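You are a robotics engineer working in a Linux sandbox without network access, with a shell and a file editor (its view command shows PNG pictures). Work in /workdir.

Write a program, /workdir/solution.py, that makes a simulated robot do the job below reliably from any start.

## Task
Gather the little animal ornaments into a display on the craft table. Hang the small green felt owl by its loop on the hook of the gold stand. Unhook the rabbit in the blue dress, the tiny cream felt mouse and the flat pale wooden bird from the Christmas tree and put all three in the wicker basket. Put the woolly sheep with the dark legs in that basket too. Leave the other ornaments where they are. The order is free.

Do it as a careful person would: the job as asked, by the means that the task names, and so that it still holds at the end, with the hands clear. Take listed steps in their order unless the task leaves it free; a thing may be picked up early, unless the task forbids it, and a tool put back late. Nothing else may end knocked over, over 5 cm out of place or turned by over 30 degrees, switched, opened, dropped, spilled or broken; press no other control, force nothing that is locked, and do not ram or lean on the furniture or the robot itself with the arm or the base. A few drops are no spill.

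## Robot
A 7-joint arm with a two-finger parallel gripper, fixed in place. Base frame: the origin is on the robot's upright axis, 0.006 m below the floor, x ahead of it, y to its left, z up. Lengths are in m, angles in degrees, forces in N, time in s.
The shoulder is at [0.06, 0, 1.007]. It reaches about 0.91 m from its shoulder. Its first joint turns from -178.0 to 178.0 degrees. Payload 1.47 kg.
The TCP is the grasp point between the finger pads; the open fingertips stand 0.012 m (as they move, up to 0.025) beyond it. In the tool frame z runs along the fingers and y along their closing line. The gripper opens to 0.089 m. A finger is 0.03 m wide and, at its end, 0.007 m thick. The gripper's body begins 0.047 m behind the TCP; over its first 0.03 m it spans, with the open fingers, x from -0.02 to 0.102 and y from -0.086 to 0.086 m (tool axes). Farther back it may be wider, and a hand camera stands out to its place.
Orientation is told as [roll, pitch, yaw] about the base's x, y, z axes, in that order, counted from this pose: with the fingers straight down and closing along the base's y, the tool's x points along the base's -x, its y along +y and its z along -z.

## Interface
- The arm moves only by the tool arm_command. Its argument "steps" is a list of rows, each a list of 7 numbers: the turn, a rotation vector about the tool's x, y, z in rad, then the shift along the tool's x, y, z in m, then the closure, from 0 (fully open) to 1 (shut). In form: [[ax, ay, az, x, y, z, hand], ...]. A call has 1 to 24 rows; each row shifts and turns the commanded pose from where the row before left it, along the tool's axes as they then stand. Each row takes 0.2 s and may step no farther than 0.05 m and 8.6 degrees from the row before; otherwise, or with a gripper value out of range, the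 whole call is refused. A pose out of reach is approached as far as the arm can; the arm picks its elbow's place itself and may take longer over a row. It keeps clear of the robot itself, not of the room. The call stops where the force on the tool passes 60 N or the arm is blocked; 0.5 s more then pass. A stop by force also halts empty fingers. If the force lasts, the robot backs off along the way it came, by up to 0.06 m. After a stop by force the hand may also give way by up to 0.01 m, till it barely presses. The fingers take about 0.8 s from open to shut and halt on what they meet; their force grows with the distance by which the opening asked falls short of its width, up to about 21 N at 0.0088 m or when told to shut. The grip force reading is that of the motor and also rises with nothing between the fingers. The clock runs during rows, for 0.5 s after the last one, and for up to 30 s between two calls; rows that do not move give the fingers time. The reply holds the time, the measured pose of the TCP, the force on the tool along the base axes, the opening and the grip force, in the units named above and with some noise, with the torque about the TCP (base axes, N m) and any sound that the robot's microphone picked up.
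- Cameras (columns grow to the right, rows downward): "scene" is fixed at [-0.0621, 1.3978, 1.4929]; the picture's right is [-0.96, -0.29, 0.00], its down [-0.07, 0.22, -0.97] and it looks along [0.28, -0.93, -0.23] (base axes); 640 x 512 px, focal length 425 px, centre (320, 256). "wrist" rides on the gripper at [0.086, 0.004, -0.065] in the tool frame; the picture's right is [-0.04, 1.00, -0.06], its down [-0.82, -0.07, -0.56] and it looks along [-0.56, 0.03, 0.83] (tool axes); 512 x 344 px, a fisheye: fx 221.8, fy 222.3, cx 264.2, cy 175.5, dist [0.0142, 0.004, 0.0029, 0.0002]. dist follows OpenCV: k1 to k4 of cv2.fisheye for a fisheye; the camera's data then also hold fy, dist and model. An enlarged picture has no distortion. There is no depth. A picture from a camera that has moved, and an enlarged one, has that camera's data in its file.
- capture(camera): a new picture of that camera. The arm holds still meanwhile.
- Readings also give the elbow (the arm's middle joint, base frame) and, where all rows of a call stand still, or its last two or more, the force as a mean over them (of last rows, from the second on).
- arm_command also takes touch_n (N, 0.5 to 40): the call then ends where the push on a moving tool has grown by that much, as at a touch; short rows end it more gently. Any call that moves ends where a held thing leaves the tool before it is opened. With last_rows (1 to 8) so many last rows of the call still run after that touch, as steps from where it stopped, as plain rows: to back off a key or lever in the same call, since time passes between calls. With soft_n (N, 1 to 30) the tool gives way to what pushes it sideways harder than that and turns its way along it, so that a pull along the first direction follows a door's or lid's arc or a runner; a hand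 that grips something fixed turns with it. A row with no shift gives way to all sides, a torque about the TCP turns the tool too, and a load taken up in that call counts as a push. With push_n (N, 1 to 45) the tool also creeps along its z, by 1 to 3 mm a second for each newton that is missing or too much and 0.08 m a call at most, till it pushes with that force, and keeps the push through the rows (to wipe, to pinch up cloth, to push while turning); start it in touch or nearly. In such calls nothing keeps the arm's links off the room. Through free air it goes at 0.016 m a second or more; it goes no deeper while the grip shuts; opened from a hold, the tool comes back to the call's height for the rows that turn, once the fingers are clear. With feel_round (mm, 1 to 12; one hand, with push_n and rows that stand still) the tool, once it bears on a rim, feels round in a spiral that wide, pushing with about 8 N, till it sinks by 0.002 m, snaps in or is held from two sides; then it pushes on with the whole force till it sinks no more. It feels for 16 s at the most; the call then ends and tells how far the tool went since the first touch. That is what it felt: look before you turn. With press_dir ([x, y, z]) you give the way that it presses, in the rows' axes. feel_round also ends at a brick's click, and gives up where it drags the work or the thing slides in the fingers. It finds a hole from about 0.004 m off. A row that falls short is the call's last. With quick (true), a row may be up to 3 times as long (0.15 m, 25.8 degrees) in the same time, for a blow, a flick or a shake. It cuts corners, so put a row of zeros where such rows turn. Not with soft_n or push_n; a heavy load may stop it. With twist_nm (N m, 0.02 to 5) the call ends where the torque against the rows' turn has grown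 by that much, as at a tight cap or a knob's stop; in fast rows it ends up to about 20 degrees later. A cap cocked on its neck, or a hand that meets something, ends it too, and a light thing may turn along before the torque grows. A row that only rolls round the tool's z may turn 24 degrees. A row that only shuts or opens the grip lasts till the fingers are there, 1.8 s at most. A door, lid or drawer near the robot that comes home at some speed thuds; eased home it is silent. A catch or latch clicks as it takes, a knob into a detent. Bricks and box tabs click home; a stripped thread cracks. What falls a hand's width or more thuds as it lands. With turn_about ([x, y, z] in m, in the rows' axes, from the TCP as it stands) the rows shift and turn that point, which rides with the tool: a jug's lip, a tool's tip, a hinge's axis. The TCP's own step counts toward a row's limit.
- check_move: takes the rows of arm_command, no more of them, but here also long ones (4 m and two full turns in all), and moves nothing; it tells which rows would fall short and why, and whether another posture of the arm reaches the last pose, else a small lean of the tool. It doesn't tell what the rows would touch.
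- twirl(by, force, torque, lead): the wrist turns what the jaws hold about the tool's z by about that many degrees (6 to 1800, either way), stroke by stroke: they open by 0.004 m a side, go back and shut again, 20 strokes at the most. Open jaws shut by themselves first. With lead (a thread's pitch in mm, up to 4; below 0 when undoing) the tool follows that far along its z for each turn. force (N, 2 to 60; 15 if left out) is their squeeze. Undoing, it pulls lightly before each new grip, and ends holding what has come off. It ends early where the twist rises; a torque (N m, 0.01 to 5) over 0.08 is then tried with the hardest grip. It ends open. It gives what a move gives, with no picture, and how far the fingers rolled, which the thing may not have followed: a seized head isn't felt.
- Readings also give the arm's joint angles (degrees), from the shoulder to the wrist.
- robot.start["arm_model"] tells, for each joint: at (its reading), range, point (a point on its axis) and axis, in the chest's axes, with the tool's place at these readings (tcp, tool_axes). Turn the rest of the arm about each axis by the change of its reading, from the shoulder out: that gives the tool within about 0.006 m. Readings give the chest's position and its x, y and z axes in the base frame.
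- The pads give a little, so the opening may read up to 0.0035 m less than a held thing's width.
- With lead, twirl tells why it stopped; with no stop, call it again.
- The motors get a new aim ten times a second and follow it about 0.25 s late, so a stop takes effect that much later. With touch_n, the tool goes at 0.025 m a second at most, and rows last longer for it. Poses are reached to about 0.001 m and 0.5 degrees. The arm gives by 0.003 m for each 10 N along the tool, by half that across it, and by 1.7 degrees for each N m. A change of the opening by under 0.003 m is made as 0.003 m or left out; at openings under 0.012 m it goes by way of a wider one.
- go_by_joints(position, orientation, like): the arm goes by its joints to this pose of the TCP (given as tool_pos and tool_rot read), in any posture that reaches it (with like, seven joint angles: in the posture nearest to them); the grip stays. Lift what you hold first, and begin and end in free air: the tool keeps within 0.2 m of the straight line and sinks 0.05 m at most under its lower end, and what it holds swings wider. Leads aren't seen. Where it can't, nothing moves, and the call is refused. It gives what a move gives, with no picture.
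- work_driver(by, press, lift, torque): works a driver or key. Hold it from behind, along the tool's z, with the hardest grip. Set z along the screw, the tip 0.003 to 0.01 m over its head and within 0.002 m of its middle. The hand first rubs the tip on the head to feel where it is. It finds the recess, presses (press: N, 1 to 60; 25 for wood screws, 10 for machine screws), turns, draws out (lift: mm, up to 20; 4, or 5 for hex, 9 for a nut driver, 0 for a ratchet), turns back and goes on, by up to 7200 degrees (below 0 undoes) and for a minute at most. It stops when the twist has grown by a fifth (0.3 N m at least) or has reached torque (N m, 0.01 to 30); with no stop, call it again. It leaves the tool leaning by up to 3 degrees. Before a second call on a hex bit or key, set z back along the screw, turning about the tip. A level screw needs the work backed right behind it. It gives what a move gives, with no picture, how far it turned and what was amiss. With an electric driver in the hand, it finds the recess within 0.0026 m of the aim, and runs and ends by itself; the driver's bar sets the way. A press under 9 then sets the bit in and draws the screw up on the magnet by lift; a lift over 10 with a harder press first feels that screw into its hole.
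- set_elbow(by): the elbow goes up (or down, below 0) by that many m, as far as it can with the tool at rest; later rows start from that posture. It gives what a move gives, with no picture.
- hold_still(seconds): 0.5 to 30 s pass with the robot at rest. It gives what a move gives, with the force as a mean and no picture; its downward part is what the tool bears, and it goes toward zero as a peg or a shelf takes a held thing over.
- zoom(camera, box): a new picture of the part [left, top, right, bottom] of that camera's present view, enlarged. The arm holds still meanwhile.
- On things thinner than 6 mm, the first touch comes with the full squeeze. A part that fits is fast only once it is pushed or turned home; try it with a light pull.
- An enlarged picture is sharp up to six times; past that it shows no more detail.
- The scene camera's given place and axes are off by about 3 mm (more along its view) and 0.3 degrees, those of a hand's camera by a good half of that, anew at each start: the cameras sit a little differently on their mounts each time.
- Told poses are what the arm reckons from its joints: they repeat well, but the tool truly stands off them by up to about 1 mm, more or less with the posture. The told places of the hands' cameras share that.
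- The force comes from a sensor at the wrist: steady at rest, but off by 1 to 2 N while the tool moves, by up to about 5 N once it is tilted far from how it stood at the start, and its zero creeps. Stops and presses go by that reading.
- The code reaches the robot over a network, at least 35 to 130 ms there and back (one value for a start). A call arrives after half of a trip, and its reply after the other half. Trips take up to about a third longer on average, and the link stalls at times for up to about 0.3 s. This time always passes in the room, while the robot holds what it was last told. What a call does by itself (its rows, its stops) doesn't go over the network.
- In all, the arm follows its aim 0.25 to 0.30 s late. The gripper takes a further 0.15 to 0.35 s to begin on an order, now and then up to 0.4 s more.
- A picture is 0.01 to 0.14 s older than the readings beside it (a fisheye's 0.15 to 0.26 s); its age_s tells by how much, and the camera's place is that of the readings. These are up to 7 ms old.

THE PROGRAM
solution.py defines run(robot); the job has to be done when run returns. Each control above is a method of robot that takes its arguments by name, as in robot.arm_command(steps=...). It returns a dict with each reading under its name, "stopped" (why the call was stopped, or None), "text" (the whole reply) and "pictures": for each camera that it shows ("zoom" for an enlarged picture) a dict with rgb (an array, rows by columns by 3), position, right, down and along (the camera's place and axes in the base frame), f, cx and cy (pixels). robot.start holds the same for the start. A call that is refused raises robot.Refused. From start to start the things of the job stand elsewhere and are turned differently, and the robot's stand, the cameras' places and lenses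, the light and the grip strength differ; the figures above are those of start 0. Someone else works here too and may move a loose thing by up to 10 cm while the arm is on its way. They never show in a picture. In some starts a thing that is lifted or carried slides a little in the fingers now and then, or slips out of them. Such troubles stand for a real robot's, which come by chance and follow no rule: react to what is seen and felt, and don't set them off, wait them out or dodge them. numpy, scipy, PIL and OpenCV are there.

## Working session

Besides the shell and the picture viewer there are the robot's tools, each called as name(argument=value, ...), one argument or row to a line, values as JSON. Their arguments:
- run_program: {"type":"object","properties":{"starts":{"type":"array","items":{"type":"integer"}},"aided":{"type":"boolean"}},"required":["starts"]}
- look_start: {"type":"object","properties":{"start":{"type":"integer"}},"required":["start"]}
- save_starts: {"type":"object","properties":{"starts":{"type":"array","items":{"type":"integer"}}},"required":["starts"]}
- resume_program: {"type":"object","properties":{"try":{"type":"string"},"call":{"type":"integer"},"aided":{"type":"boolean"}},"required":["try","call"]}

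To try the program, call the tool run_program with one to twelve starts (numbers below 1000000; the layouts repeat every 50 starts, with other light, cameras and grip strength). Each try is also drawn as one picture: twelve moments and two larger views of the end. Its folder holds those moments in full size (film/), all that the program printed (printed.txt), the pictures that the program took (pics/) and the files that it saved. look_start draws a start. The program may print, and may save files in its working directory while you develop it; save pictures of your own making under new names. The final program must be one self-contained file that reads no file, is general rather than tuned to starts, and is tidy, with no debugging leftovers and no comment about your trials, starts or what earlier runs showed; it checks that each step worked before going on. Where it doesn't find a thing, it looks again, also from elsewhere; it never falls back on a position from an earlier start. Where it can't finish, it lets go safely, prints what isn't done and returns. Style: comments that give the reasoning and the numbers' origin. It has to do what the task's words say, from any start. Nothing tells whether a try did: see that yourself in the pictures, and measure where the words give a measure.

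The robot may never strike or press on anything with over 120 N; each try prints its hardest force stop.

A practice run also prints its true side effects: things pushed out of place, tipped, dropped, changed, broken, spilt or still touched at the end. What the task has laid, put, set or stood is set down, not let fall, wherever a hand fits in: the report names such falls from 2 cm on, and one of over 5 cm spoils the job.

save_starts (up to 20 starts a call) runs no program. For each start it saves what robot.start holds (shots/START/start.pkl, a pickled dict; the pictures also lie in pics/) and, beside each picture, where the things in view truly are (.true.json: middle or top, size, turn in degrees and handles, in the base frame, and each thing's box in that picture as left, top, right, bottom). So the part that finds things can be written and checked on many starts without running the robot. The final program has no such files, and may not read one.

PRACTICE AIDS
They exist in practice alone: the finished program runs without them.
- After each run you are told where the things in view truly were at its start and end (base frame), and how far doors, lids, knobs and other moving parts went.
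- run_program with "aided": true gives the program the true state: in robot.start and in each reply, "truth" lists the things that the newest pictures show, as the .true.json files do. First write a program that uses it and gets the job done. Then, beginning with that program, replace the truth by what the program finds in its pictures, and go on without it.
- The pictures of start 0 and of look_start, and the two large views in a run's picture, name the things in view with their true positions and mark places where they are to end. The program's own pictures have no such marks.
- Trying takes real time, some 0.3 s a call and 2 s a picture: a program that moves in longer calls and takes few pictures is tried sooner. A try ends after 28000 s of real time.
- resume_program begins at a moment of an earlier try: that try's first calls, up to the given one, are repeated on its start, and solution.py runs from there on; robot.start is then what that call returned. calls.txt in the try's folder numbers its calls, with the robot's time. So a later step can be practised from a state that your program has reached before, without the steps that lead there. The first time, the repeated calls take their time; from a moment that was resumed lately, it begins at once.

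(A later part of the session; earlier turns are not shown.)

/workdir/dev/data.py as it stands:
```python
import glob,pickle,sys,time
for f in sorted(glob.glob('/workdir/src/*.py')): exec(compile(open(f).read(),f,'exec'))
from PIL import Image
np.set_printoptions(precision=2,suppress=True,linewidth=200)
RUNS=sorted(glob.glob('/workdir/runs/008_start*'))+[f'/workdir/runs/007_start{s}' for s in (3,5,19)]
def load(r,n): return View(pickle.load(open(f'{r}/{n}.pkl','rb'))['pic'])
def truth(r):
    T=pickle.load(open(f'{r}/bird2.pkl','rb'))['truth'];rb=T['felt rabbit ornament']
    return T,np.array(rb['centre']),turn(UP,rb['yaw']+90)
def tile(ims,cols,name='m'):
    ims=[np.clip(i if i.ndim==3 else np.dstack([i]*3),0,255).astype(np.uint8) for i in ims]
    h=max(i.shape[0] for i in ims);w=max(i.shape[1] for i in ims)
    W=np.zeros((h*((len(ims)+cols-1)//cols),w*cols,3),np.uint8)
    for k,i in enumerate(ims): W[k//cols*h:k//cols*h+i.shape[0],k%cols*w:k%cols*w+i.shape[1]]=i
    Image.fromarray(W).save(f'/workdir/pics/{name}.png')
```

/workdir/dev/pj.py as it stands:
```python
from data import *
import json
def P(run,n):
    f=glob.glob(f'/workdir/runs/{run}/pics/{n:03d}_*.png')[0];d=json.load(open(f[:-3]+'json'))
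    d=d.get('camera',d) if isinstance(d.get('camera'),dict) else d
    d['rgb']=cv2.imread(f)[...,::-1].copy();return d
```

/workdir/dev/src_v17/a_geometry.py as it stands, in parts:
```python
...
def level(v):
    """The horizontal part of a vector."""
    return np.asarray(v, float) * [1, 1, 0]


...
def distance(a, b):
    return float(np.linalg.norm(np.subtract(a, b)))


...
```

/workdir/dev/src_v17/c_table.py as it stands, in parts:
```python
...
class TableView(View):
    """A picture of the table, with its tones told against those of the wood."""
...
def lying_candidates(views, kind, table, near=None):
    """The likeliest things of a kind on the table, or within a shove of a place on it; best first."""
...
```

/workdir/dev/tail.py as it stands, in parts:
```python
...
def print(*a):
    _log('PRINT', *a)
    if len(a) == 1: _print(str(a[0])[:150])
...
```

run_program(
  starts=[1200,1204,1208,1212,1216,1220,1224,1228,1232,1236,1240,1244],
)

```text
start 1200: the program ran to its end; ended at 564 s after 319 calls; force stops 0; side effects: none; picture: runs/132_start1200/film.png
truly, at the start (base frame, m): felt owl ornament middle [0.328, 0.458, 0.779], turned 52.0 degrees; display stand hook top [0.444, 0.634, 1.068], turned -121.0 degrees; wooden bird ornament middle [0.522, -0.063, 1.397], turned -39.0 degrees; wicker basket middle [0.071, 0.564, 0.814], turned 137.0 degrees; felt rabbit ornament middle [0.587, -0.119, 1.596], turned -39.0 degrees; felt mouse ornament middle [0.556, -0.043, 1.524], turned -39.0 degrees; felt sheep ornament middle [0.274, 0.346, 0.779], turned 54.0 degrees; large lace bow middle [0.443, -0.175, 1.133], turned -39.0 degrees; large ribbon bow middle [0.474, -0.251, 1.245], turned -39.0 degrees; teal paper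 honeycomb ball middle [0.662, 0.172, 1.309], turned -39.0 degrees; pink paper honeycomb drop middle [0.511, -0.239, 1.07], turned -39.0 degrees; knitted skate ornament middle [0.543, -0.292, 1.331], turned -39.0 degrees
truly, at the end (base frame, m): felt owl ornament middle [0.436, 0.638, 1.029], turned -1.0 degrees; display stand hook top [0.444, 0.634, 1.068], turned -121.0 degrees; wooden bird ornament middle [0.043, 0.635, 0.782], turned -74.0 degrees; wicker basket middle [0.071, 0.564, 0.814], turned 137.0 degrees; felt rabbit ornament middle [0.072, 0.548, 0.814], turned 53.0 degrees; felt mouse ornament middle [0.074, 0.599, 0.787], turned 120.0 degrees; felt sheep ornament middle [0.084, 0.557, 0.786], turned -48.0 degrees
truly, parts that move: green fold-out ornament cover turns from 0 (shut) to 355 (open) degrees: -0 at the start, -0 to -0 on the way, -0 at the end; brown fold-out ornament cover turns from 0 (shut) to 355 (open) degrees: 354.8 at the start, 354.8 to 354.8 on the way, 354.8 at the end
The owl: it slipped from the fingers.
All five animals are in their places.

start 1204: the program ran to its end; ended at 518 s after 281 calls; force stops 0; side effects: none; picture: runs/132_start1204/film.png
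truly, at the start (base frame, m): felt owl ornament middle [0.536, 0.017, 0.783], turned 2.0 degrees; display stand hook top [0.754, 0.037, 1.072], turned -177.0 degrees; wicker basket middle [0.524, 0.333, 0.817], turned 80.0 degrees; felt rabbit ornament middle [0.258, -0.551, 1.6], turned -89.0 degrees; felt mouse ornament middle [0.296, -0.479, 1.528], turned -89.0 degrees; felt sheep ornament middle [0.416, -0.014, 0.782], turned 3.0 degrees
truly, at the end (base frame, m): felt owl ornament middle [0.753, 0.043, 1.033], turned 113.0 degrees; display stand hook top [0.753, 0.037, 1.072], turned -177.0 degrees; wooden bird ornament middle [0.538, 0.274, 0.791], turned -35.0 degrees; wicker basket middle [0.522, 0.333, 0.817], turned 80.0 degrees; felt rabbit ornament middle [0.508, 0.342, 0.795], turned -22.0 degrees; felt mouse ornament middle [0.546, 0.271, 0.786], turned 57.0 degrees; felt sheep ornament middle [0.56, 0.35, 0.79], turned 78.0 degrees
truly, parts that move: green fold-out ornament cover turns from 0 (shut) to 355 (open) degrees: -0 at the start, -0 to -0 on the way, -0 at the end; right table drawer slides from 0 (shut) to 320 (open) mm: 0 at the start, 0 to 0 on the way, 0 at the end; brown fold-out ornament cover turns from 0 (shut) to 355 (open) degrees: 354.8 at the start, 354.8 to 354.8 on the way, 354.8 at the end
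All five animals are in their places.

start 1208: the program ran to its end; ended at 495 s after 271 calls; force stops 0; side effects: none; picture: runs/132_start1208/film.png
truly, at the start (base frame, m): felt owl ornament middle [0.612, 0.079, 0.768], turned 4.0 degrees; display stand hook top [0.816, 0.112, 1.057], turned -165.0 degrees; wicker basket middle [0.503, 0.284, 0.804], turned -98.0 degrees; felt rabbit ornament middle [0.351, -0.495, 1.585], turned -88.0 degrees; felt mouse ornament middle [0.387, -0.422, 1.513], turned -88.0 degrees; felt sheep ornament middle [0.492, 0.046, 0.768], turned 8.0 degrees; large lace bow middle [0.214, -0.424, 1.122], turned -88.0 degrees; teal paper honeycomb ball middle [0.619, -0.359, 1.298], turned -88.0 degrees
truly, at the end (base frame, m): felt owl ornament middle [0.814, 0.121, 1.018], turned 136.0 degrees; display stand hook top [0.816, 0.112, 1.057], turned -165.0 degrees; wooden bird ornament middle [0.544, 0.371, 0.771], turned -81.0 degrees; wicker basket middle [0.504, 0.285, 0.804], turned -98.0 degrees; felt rabbit ornament middle [0.51, 0.265, 0.794], turned 12.0 degrees; felt mouse ornament middle [0.47, 0.286, 0.772], turned -112.0 degrees; felt sheep ornament middle [0.534, 0.28, 0.776], turned 68.0 degrees
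truly, parts that move: green fold-out ornament cover turns from 0 (shut) to 355 (open) degrees: -0 at the start, -0 to -0 on the way, -0 at the end; brown fold-out ornament cover turns from 0 (shut) to 355 (open) degrees: 354.8 at the start, 354.8 to 354.8 on the way, 354.8 at the end
All five animals are in their places.

start 1212: the program ran to its end; ended at 577 s after 315 calls; force stops 0; side effects: none; picture: runs/132_start1212/film.png
truly, at the start (base frame, m): felt owl ornament middle [0.508, 0.415, 0.775], turned 39.0 degrees; display stand hook top [0.63, 0.553, 1.064], turned -129.0 degrees; wooden bird ornament middle [0.583, -0.136, 1.393], turned -52.0 degrees; wicker basket middle [0.245, 0.644, 0.809], turned -39.0 degrees; felt rabbit ornament middle [0.634, -0.205, 1.592], turned -52.0 degrees; felt mouse ornament middle [0.621, -0.124, 1.52], turned -52.0 degrees; felt sheep ornament middle [0.432, 0.317, 0.774], turned 41.0 degrees; large lace bow middle [0.481, -0.228, 1.128], turned -52.0 degrees; large ribbon bow middle [0.495, -0.309, 1.241], turned -52.0 degrees; pink paper honeycomb drop middle [0.533, -0.306, 1.066], turned -52.0 degrees; knitted skate ornament middle [0.553, -0.364, 1.327], turned -52.0 degrees
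truly, at the end (base frame, m): felt owl ornament middle [0.623, 0.559, 1.025], turned 170.0 degrees; display stand hook top [0.63, 0.553, 1.064], turned -129.0 degrees; wooden bird ornament middle [0.291, 0.566, 0.778], turned 142.0 degrees; wicker basket middle [0.248, 0.647, 0.809], turned -39.0 degrees; felt rabbit ornament middle [0.247, 0.661, 0.79], turned -139.0 degrees; felt mouse ornament middle [0.254, 0.675, 0.783], turned 115.0 degrees; felt sheep ornament middle [0.284, 0.671, 0.782], turned 174.0 degrees
truly, parts that move: green fold-out ornament cover turns from 0 (shut) to 355 (open) degrees: -0 at the start, -0 to -0 on the way, -0 at the end; right table drawer slides from 0 (shut) to 320 (open) mm: 0 at the start, 0 to 0 on the way, 0 at the end; brown fold-out ornament cover turns from 0 (shut) to 355 (open) degrees: 354.8 at the start, 354.8 to 354.8 on the way, 354.8 at the end
The sheep: it slipped from the fingers.
The sheep: it was not seen in the basket.
All five animals are in their places.

start 1216: the program ran to its end; ended at 509 s after 273 calls; force stops 0; side effects: none; picture: runs/132_start1216/film.png
truly, at the start (base frame, m): felt owl ornament middle [0.467, 0.422, 0.768], turned 43.0 degrees; display stand hook top [0.565, 0.597, 1.056], turned -142.0 degrees; wooden bird ornament middle [0.581, -0.125, 1.385], turned -47.0 degrees; wicker basket middle [0.226, 0.515, 0.803], turned 131.0 degrees; felt rabbit ornament middle [0.637, -0.189, 1.584], turned -47.0 degrees; felt mouse ornament middle [0.617, -0.109, 1.512], turned -47.0 degrees; felt sheep ornament middle [0.395, 0.316, 0.766], turned 45.0 degrees; large lace bow middle [0.486, -0.223, 1.12], turned -47.0 degrees; large ribbon bow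 middle [0.506, -0.303, 1.233], turned -47.0 degrees; pink paper honeycomb drop middle [0.544, -0.297, 1.058], turned -47.0 degrees; teal paper honeycomb ball middle [0.753, 0.089, 1.297], turned -47.0 degrees; knitted skate ornament middle [0.568, -0.354, 1.319], turned -47.0 degrees
truly, at the end (base frame, m): felt owl ornament middle [0.558, 0.606, 1.017], turned 156.0 degrees; display stand hook top [0.565, 0.597, 1.056], turned -142.0 degrees; wooden bird ornament middle [0.146, 0.543, 0.77], turned -7.0 degrees; wicker basket middle [0.225, 0.513, 0.803], turned 131.0 degrees; felt rabbit ornament middle [0.224, 0.492, 0.782], turned 24.0 degrees; felt mouse ornament middle [0.267, 0.519, 0.775], turned -63.0 degrees; felt sheep ornament middle [0.239, 0.551, 0.774], turned 141.0 degrees
truly, parts that move: green fold-out ornament cover turns from 0 (shut) to 355 (open) degrees: -0 at the start, -0 to -0 on the way, -0 at the end; brown fold-out ornament cover turns from 0 (shut) to 355 (open) degrees: 354.8 at the start, 354.8 to 354.8 on the way, 354.8 at the end
All five animals are in their places.

start 1220: the program ran to its end; ended at 713 s after 377 calls; force stops 0; side effects: none; picture: runs/132_start1220/film.png
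truly, at the start (base frame, m): felt owl ornament middle [0.422, 0.374, 0.764], turned 42.0 degrees; display stand hook top [0.535, 0.528, 1.053], turned -126.0 degrees; wooden bird ornament middle [0.521, -0.173, 1.382], turned -49.0 degrees; wicker basket middle [0.214, 0.467, 0.798], turned 127.0 degrees; felt rabbit ornament middle [0.575, -0.239, 1.581], turned -49.0 degrees; felt mouse ornament middle [0.558, -0.159, 1.509], turned -49.0 degrees; felt sheep ornament middle [0.35, 0.273, 0.763], turned 43.0 degrees; large lace bow middle [0.423, -0.269, 1.117], turned -49.0 degrees; large ribbon bow middle [0.44, -0.349, 1.23], turned -49.0 degrees; teal paper honeycomb ball middle [0.7, 0.034, 1.294], turned -49.0 degrees; pink paper honeycomb drop middle [0.479, -0.345, 1.055], turned -49.0 degrees; knitted skate ornament middle [0.501, -0.402, 1.316], turned -49.0 degrees
truly, at the end (base frame, m): felt owl ornament middle [0.527, 0.533, 1.014], turned 174.0 degrees; display stand hook top [0.535, 0.528, 1.053], turned -126.0 degrees; wooden bird ornament middle [0.171, 0.51, 0.766], turned 56.0 degrees; wicker basket middle [0.214, 0.467, 0.798], turned 127.0 degrees; felt rabbit ornament middle [0.203, 0.483, 0.774], turned 143.0 degrees; felt mouse ornament middle [0.159, 0.48, 0.771], turned -57.0 degrees; felt sheep ornament middle [0.234, 0.476, 0.785], turned -88.0 degrees
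truly, parts that move: green fold-out ornament cover turns from 0 (shut) to 355 (open) degrees: -0 at the start, -0 to -0 on the way, -0 at the end; brown fold-out ornament cover turns from 0 (shut) to 355 (open) degrees: 354.8 at the start, 354.8 to 354.8 on the way, 354.8 at the end
The sheep: it slipped from the fingers.
The rabbit: the hand could not get down into the basket.
All five animals are in their places.

start 1224: the program ran to its end; ended at 1162 s after 593 calls; force stops 0; side effects: none; picture: runs/132_start1224/film.png
truly, at the start (base frame, m): felt owl ornament middle [0.43, 0.324, 0.779], turned 42.0 degrees; display stand hook top [0.573, 0.482, 1.068], turned -135.0 degrees; wooden bird ornament middle [0.526, -0.223, 1.397], turned -50.0 degrees; wicker basket middle [0.136, 0.615, 0.812], turned 112.0 degrees; felt rabbit ornament middle [0.579, -0.289, 1.596], turned -50.0 degrees; felt mouse ornament middle [0.563, -0.209, 1.524], turned -49.0 degrees; felt sheep ornament middle [0.357, 0.225, 0.779], turned 43.0 degrees; large lace bow middle [0.428, -0.318, 1.132], turned -50.0 degrees; teal paper honeycomb ball middle [0.706, -0.017, 1.309], turned -50.0 degrees; large ribbon bow middle [0.444, -0.399, 1.245], turned -50.0 degrees; pink paper honeycomb drop middle [0.482, -0.394, 1.07], turned -50.0 degrees
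truly, at the end (base frame, m): felt owl ornament middle [0.566, 0.489, 1.029], turned 165.0 degrees; display stand hook top [0.573, 0.482, 1.068], turned -135.0 degrees; wooden bird ornament middle [0.015, 0.58, 0.782], turned 121.0 degrees; wicker basket middle [0.027, 0.678, 0.812], turned 109.0 degrees; felt rabbit ornament middle [0.025, 0.662, 0.804], turned 56.0 degrees; felt mouse ornament middle [0.046, 0.743, 0.786], turned 86.0 degrees; felt sheep ornament middle [0.029, 0.687, 0.786], turned -57.0 degrees
truly, parts that move: green fold-out ornament cover turns from 0 (shut) to 355 (open) degrees: -0 at the start, -0 to -0 on the way, -0 at the end; brown fold-out ornament cover turns from 0 (shut) to 355 (open) degrees: 354.8 at the start, 354.8 to 354.8 on the way, 354.8 at the end; right table drawer slides from 0 (shut) to 320 (open) mm: 0 at the start, 0 to 0 on the way, 0 at the end
The sheep: it slipped from the fingers.
The sheep: it was not seen in the basket.
The sheep: it no longer lies where it was seen.
The sheep: it slipped from the fingers.
The sheep: it was not seen in the basket.
The sheep: it slipped from the fingers.
The sheep: it was not seen in the basket.
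The mouse: it slipped from the fingers.
The mouse: it was not seen in the basket.
The mouse: it could not be brought to lie fit to be taken.
All five animals are in their places.

start 1228: the program ran to its end; ended at 478 s after 270 calls; force stops 0; side effects: none; picture: runs/132_start1228/film.png
truly, at the start (base frame, m): felt owl ornament middle [0.404, 0.352, 0.78], turned 45.0 degrees; display stand hook top [0.559, 0.507, 1.068], turned -132.0 degrees; wooden bird ornament middle [0.511, -0.193, 1.397], turned -49.0 degrees; wicker basket middle [0.206, 0.423, 0.816], turned 130.0 degrees; felt rabbit ornament middle [0.566, -0.258, 1.596], turned -49.0 degrees; felt mouse ornament middle [0.548, -0.178, 1.524], turned -48.0 degrees; felt sheep ornament middle [0.333, 0.252, 0.779], turned 47.0 degrees; large lace bow middle [0.415, -0.289, 1.133], turned -49.0 degrees; large ribbon bow middle [0.433, -0.37, 1.245], turned -49.0 degrees; teal paper honeycomb ball middle [0.687, 0.017, 1.309], turned -49.0 degrees; pink paper honeycomb drop middle [0.471, -0.364, 1.07], turned -49.0 degrees; knitted skate ornament middle [0.494, -0.422, 1.331], turned -49.0 degrees
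truly, at the end (base frame, m): felt owl ornament middle [0.554, 0.511, 1.029], turned 165.0 degrees; display stand hook top [0.558, 0.507, 1.068], turned -132.0 degrees; wooden bird ornament middle [0.147, 0.489, 0.806], turned -12.0 degrees; wicker basket middle [0.207, 0.424, 0.816], turned 130.0 degrees; felt rabbit ornament middle [0.208, 0.415, 0.803], turned 72.0 degrees; felt mouse ornament middle [0.18, 0.402, 0.783], turned -63.0 degrees; felt sheep ornament middle [0.232, 0.451, 0.787], turned 127.0 degrees
truly, parts that move: right table drawer slides from 0 (shut) to 320 (open) mm: 0 at the start, 0 to 0 on the way, 0 at the end; green fold-out ornament cover turns from 0 (shut) to 355 (open) degrees: -0 at the start, -0 to -0 on the way, -0 at the end; brown fold-out ornament cover turns from 0 (shut) to 355 (open) degrees: 354.8 at the start, 354.8 to 354.8 on the way, 354.8 at the end
All five animals are in their places.

start 1232: the program ran to its end; ended at 492 s after 267 calls; force stops 0; side effects: none; picture: runs/132_start1232/film.png
truly, at the start (base frame, m): felt owl ornament middle [0.414, 0.353, 0.769], turned 45.0 degrees; display stand hook top [0.523, 0.548, 1.058], turned -133.0 degrees; wicker basket middle [0.082, 0.537, 0.805], turned 130.0 degrees; felt rabbit ornament middle [0.603, -0.25, 1.586], turned -46.0 degrees; felt sheep ornament middle [0.348, 0.248, 0.768], turned 47.0 degrees; large lace bow middle [0.453, -0.289, 1.122], turned -46.0 degrees; large ribbon bow middle [0.475, -0.369, 1.235], turned -46.0 degrees; teal paper honeycomb ball middle [0.711, 0.03, 1.298], turned -46.0 degrees; pink paper honeycomb drop middle [0.513, -0.361, 1.059], turned -46.0 degrees
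truly, at the end (base frame, m): felt owl ornament middle [0.517, 0.554, 1.019], turned 168.0 degrees; display stand hook top [0.523, 0.548, 1.058], turned -133.0 degrees; wooden bird ornament middle [0.017, 0.594, 0.796], turned -6.0 degrees; wicker basket middle [0.081, 0.537, 0.805], turned 130.0 degrees; felt rabbit ornament middle [0.082, 0.52, 0.784], turned 27.0 degrees; felt mouse ornament middle [0.146, 0.507, 0.772], turned 120.0 degrees; felt sheep ornament middle [0.102, 0.564, 0.776], turned 129.0 degrees
truly, parts that move: green fold-out ornament cover turns from 0 (shut) to 355 (open) degrees: -0 at the start, -0 to -0 on the way, -0 at the end; brown fold-out ornament cover turns from 0 (shut) to 355 (open) degrees: 354.8 at the start, 354.8 to 354.8 on the way, 354.8 at the end
All five animals are in their places.

start 1236: the program ran to its end; ended at 491 s after 271 calls; force stops 0; side effects: none; picture: runs/132_start1236/film.png
truly, at the start (base frame, m): felt owl ornament middle [0.477, 0.431, 0.771], turned 44.0 degrees; display stand hook top [0.618, 0.571, 1.06], turned -123.0 degrees; wicker basket middle [0.236, 0.627, 0.805], turned -38.0 degrees; felt rabbit ornament middle [0.639, -0.179, 1.587], turned -49.0 degrees; felt mouse ornament middle [0.621, -0.099, 1.515], turned -48.0 degrees; felt sheep ornament middle [0.406, 0.331, 0.77], turned 46.0 degrees; large lace bow middle [0.488, -0.211, 1.124], turned -49.0 degrees; large ribbon bow middle [0.506, -0.291, 1.237], turned -49.0 degrees; pink paper honeycomb drop middle [0.544, -0.285, 1.061], turned -49.0 degrees; knitted skate ornament middle [0.567, -0.343, 1.323], turned -49.0 degrees; teal paper honeycomb ball middle [0.761, 0.096, 1.3], turned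 -49.0 degrees
truly, at the end (base frame, m): felt owl ornament middle [0.609, 0.577, 1.021], turned 177.0 degrees; display stand hook top [0.618, 0.571, 1.06], turned -123.0 degrees; wooden bird ornament middle [0.296, 0.554, 0.773], turned 165.0 degrees; wicker basket middle [0.234, 0.627, 0.805], turned -38.0 degrees; felt rabbit ornament middle [0.222, 0.637, 0.79], turned -159.0 degrees; felt mouse ornament middle [0.289, 0.621, 0.778], turned 125.0 degrees; felt sheep ornament middle [0.239, 0.636, 0.777], turned -17.0 degrees
truly, parts that move: green fold-out ornament cover turns from 0 (shut) to 355 (open) degrees: -0 at the start, -0 to -0 on the way, -0 at the end; right table drawer slides from 0 (shut) to 320 (open) mm: 0 at the start, 0 to 0 on the way, 0 at the end
All five animals are in their places.

start 1240: the program ran to its end; ended at 478 s after 271 calls; force stops 0; side effects: none; picture: runs/132_start1240/film.png
truly, at the start (base frame, m): felt owl ornament middle [0.363, 0.481, 0.775], turned 49.0 degrees; display stand hook top [0.447, 0.646, 1.064], turned -120.0 degrees; wicker basket middle [0.136, 0.573, 0.811], turned 135.0 degrees; felt rabbit ornament middle [0.598, -0.106, 1.592], turned -42.0 degrees; felt mouse ornament middle [0.57, -0.028, 1.52], turned -41.0 degrees; felt sheep ornament middle [0.305, 0.371, 0.775], turned 51.0 degrees; large lace bow middle [0.452, -0.156, 1.129], turned -42.0 degrees; large ribbon bow middle [0.48, -0.233, 1.241], turned -42.0 degrees; pink paper honeycomb drop middle [0.517, -0.223, 1.066], turned -42.0 degrees; teal paper honeycomb ball middle [0.685, 0.182, 1.305], turned -42.0 degrees; knitted skate ornament middle [0.546, -0.277, 1.327], turned -42.0 degrees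; large bead garland middle [0.672, -0.233, 1.225]
truly, at the end (base frame, m): felt owl ornament middle [0.436, 0.653, 1.025], turned -177.0 degrees; display stand hook top [0.447, 0.646, 1.064], turned -120.0 degrees; wooden bird ornament middle [0.085, 0.603, 0.778], turned 39.0 degrees; wicker basket middle [0.138, 0.575, 0.811], turned 135.0 degrees; felt rabbit ornament middle [0.141, 0.556, 0.79], turned 15.0 degrees; felt mouse ornament middle [0.208, 0.555, 0.779], turned 122.0 degrees; felt sheep ornament middle [0.159, 0.604, 0.783], turned 134.0 degrees
truly, parts that move: right table drawer slides from 0 (shut) to 320 (open) mm: 0 at the start, 0 to 0 on the way, 0 at the end; green fold-out ornament cover turns from 0 (shut) to 355 (open) degrees: -0 at the start, -0 to -0 on the way, -0 at the end
All five animals are in their places.

start 1244: the program ran to its end; ended at 494 s after 270 calls; force stops 0; side effects: none; picture: runs/132_start1244/film.png
truly, at the start (base frame, m): felt owl ornament middle [0.455, 0.342, 0.779], turned 44.0 degrees; display stand hook top [0.569, 0.526, 1.068], turned -124.0 degrees; wicker basket middle [0.227, 0.454, 0.813], turned -57.0 degrees; felt rabbit ornament middle [0.613, -0.269, 1.596], turned -49.0 degrees; felt sheep ornament middle [0.381, 0.241, 0.778], turned 47.0 degrees; large lace bow middle [0.461, -0.3, 1.132], turned -49.0 degrees; large ribbon bow middle [0.479, -0.381, 1.245], turned -49.0 degrees; teal paper honeycomb ball middle [0.736, 0.005, 1.308], turned -49.0 degrees; pink paper honeycomb drop middle [0.517, -0.376, 1.069], turned -49.0 degrees
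truly, at the end (base frame, m): felt owl ornament middle [0.561, 0.532, 1.029], turned 173.0 degrees; display stand hook top [0.569, 0.527, 1.068], turned -124.0 degrees; wooden bird ornament middle [0.149, 0.499, 0.782], turned -36.0 degrees; wicker basket middle [0.226, 0.456, 0.813], turned -57.0 degrees; felt rabbit ornament middle [0.197, 0.431, 0.795], turned -167.0 degrees; felt mouse ornament middle [0.279, 0.447, 0.786], turned 106.0 degrees; felt sheep ornament middle [0.248, 0.483, 0.786], turned 116.0 degrees
truly, parts that move: green fold-out ornament cover turns from 0 (shut) to 355 (open) degrees: -0 at the start, -0 to -0 on the way, -0 at the end; brown fold-out ornament cover turns from 0 (shut) to 355 (open) degrees: 354.8 at the start, 354.8 to 354.8 on the way, 354.8 at the end
All five animals are in their places.
```

```bash
cd /workdir; cmp solution.py runs/132_start1200/solution.py && cmp solution.py dev/solution_v17.py && echo "solution.py = the file that ran"; python3 - <<'E'
import numpy as np
# start: owl, hook, basket(x,y,z,yaw), bird, rabbit, mouse, sheep
D={1200:([.436,.638,1.029],[.444,.634,1.068],[.071,.564,.814,137],[.043,.635,.782],[.072,.548,.814],[.074,.599,.787],[.084,.557,.786]),
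1204:([.753,.043,1.033],[.753,.037,1.072],[.522,.333,.817,80],[.538,.274,.791],[.508,.342,.795],[.546,.271,.786],[.56,.35,.79]),
1208:([.814,.121,1.018],[.816,.112,1.057],[.504,.285,.804,-98],[.544,.371,.771],[.51,.265,.794],[.47,.286,.772],[.534,.28,.776]),
1212:([.623,.559,1.025],[.63,.553,1.064],[.248,.647,.809,-39],[.291,.566,.778],[.247,.661,.79],[.254,.675,.783],[.284,.671,.782]),
1216:([.558,.606,1.017],[.565,.597,1.056],[.225,.513,.803,131],[.146,.543,.77],[.224,.492,.782],[.267,.519,.775],[.239,.551,.774]),
1220:([.527,.533,1.014],[.535,.528,1.053],[.214,.467,.798,127],[.171,.51,.766],[.203,.483,.774],[.159,.48,.771],[.234,.476,.785]),
1224:([.566,.489,1.029],[.573,.482,1.068],[.027,.678,.812,109],[.015,.58,.782],[.025,.662,.804],[.046,.743,.786],[.029,.687,.786]),
1228:([.554,.511,1.029],[.558,.507,1.068],[.207,.424,.816,130],[.147,.489,.806],[.208,.415,.803],[.18,.402,.783],[.232,.451,.787]),
1232:([.517,.554,1.019],[.523,.548,1.058],[.081,.537,.805,130],[.017,.594,.796],[.082,.52,.784],[.146,.507,.772],[.102,.564,.776]),
1236:([.609,.577,1.021],[.618,.571,1.06],[.234,.627,.805,-38],[.296,.554,.773],[.222,.637,.79],[.289,.621,.778],[.239,.636,.777]),
1240:([.436,.653,1.025],[.447,.646,1.064],[.138,.575,.811,135],[.085,.603,.778],[.141,.556,.79],[.208,.555,.779],[.159,.604,.783]),
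1244:([.561,.532,1.029],[.569,.527,1.068],[.226,.456,.813,-57],[.149,.499,.782],[.197,.431,.795],[.279,.447,.786],[.248,.483,.786])}
for s,(o,h,b,*A) in D.items():
    d=np.subtract(o,h);a=np.radians(b[3]);R=np.array([[np.cos(a),-np.sin(a),0],[np.sin(a),np.cos(a),0],[0,0,1]])
    q=(np.array(A)-b[:3])@R
    print(s,'owl aside %.0f below %.0f'%(1e3*np.hypot(*d[:2]),-1e3*d[2]),'| max along %.0f across %.0f (base half 112 x 75), highest vs basket middle %.0f'%(*(1e3*abs(q[:,:2]).max(0)),1e3*q[:,2].max()))
E
ls runs/132_start1224/film
```

```text
solution.py = the file that ran
1200 owl aside 9 below 39 | max along 69 across 33 (base half 112 x 75), highest vs basket middle 0
1204 owl aside 6 below 39 | max along 57 across 34 (base half 112 x 75), highest vs basket middle -22
1208 owl aside 9 below 39 | max along 91 across 34 (base half 112 x 75), highest vs basket middle -10
1212 owl aside 9 below 39 | max along 84 across 41 (base half 112 x 75), highest vs basket middle -19
1216 owl aside 11 below 39 | max along 74 across 40 (base half 112 x 75), highest vs basket middle -21
1220 owl aside 9 below 39 | max along 60 across 36 (base half 112 x 75), highest vs basket middle -13
1224 owl aside 10 below 39 | max along 89 across 43 (base half 112 x 75), highest vs basket middle -8
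1228 owl aside 6 below 39 | max along 88 across 37 (base half 112 x 75), highest vs basket middle -10
1232 owl aside 8 below 39 | max along 85 across 33 (base half 112 x 75), highest vs basket middle -9
1236 owl aside 11 below 39 | max along 94 across 29 (base half 112 x 75), highest vs basket middle -15
1240 owl aside 13 below 39 | max along 64 across 35 (base half 112 x 75), highest vs basket middle -21
1244 owl aside 9 below 39 | max along 78 across 41 (base half 112 x 75), highest vs basket middle -18
00_0s.png
01_40s.png
02_80s.png
03_135s.png
04_195s.png
05_275s.png
06_383s.png
07_532s.png
08_691s.png
09_855s.png
10_1001s.png
11_1162s.png
```

View /workdir/runs/132_start1224/film.png

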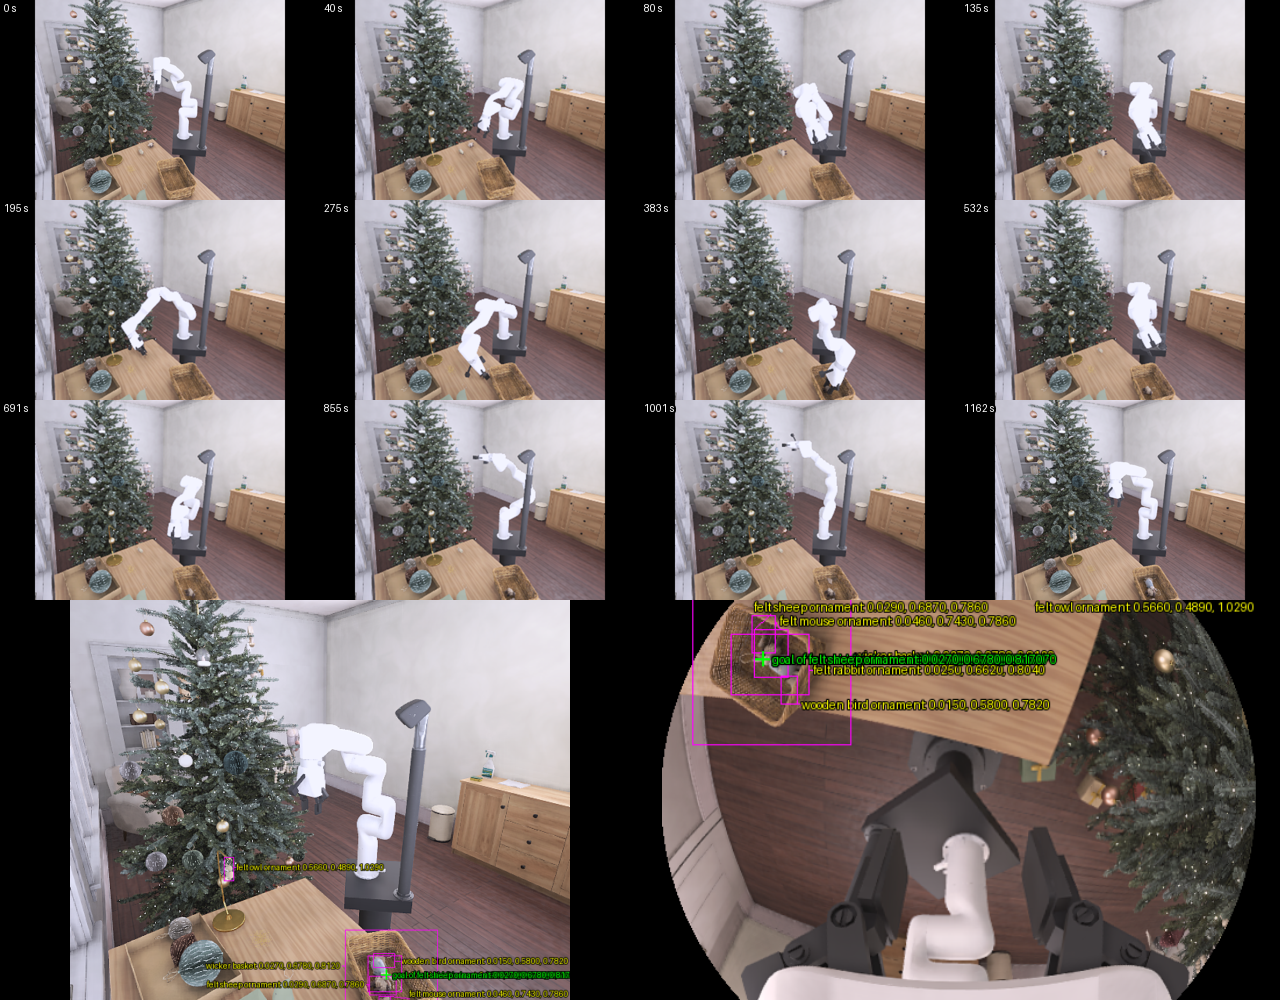

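View /workdir/runs/132_start1220/film.png

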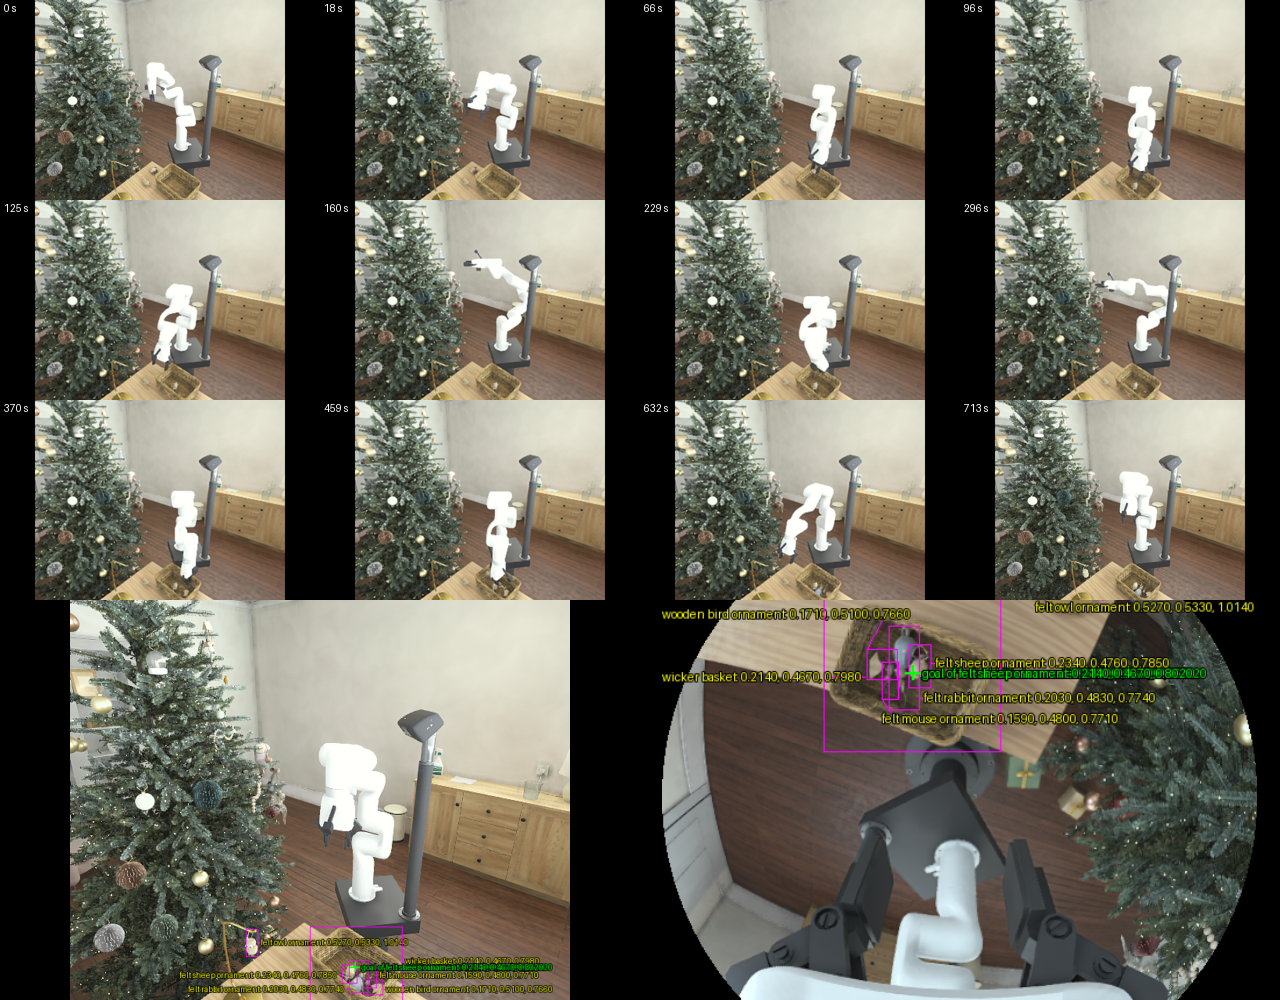

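```bash
cd /workdir/dev; python3 - <<'E'
from pj import *
import os
np.set_printoptions(precision=3)
calls=[l.split() for l in open('/workdir/runs/132_start1224/calls.txt')]
times=[c[1] for c in calls if c[3] in('capture','zoom')]
fs=sorted(glob.glob('/workdir/runs/132_start1224/pics/*.png'));fs=fs[len(fs)-len(times):] if len(fs)>=len(times) else fs
print(len(fs),len(times));near=np.array([0.08,0.65,0.85]);last=None
for f,t in zip(fs,times):
    n=int(os.path.basename(f)[:3]);d=P('132_start1224',n)
    if d.get('model')!='fisheye': continue
    e=np.array(d['position'])
    if distance(level(e),level(near))>0.16 or abs(e[2]-1.105)>0.04: continue
    b=lying_candidates([TableView(d)],'basket',0.765,near)[0]
    print(n,t,'s',round(b.likeness,2),b.middle[:2],'' if last is None else '%.0f mm'%(1e3*distance(b.middle,last)));last=b.middle
E
```

```text
126 126
24 33.7 s 0.7 [0.135 0.616] 
54 80.4 s 0.7 [0.045 0.662] 101 mm
56 82.4 s 0.75 [0.045 0.661] 1 mm
72 108.5 s 0.7 [0.045 0.66 ] 1 mm
90 134.7 s 0.72 [0.045 0.66 ] 1 mm
114 171.7 s 0.71 [0.046 0.66 ] 1 mm
147 231.0 s 0.7 [0.046 0.661] 1 mm
162 256.7 s 0.71 [0.045 0.661] 1 mm
192 310.6 s 0.71 [0.044 0.663] 2 mm
207 337.7 s 0.71 [0.046 0.661] 3 mm
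240 396.1 s 0.68 [0.039 0.661] 6 mm
310 506.0 s 0.69 [0.042 0.662] 3 mm
325 531.9 s 0.7 [0.039 0.66 ] 3 mm
449 789.3 s 0.69 [0.024 0.676] 22 mm
476 843.4 s 0.67 [0.026 0.677] 2 mm
531 948.3 s 0.71 [0.027 0.675] 1 mm
546 974.4 s 0.67 [0.026 0.679] 4 mm
584 1046.8 s 0.68 [0.026 0.677] 2 mm
598 1070.1 s 0.63 [0.025 0.679] 2 mm
```

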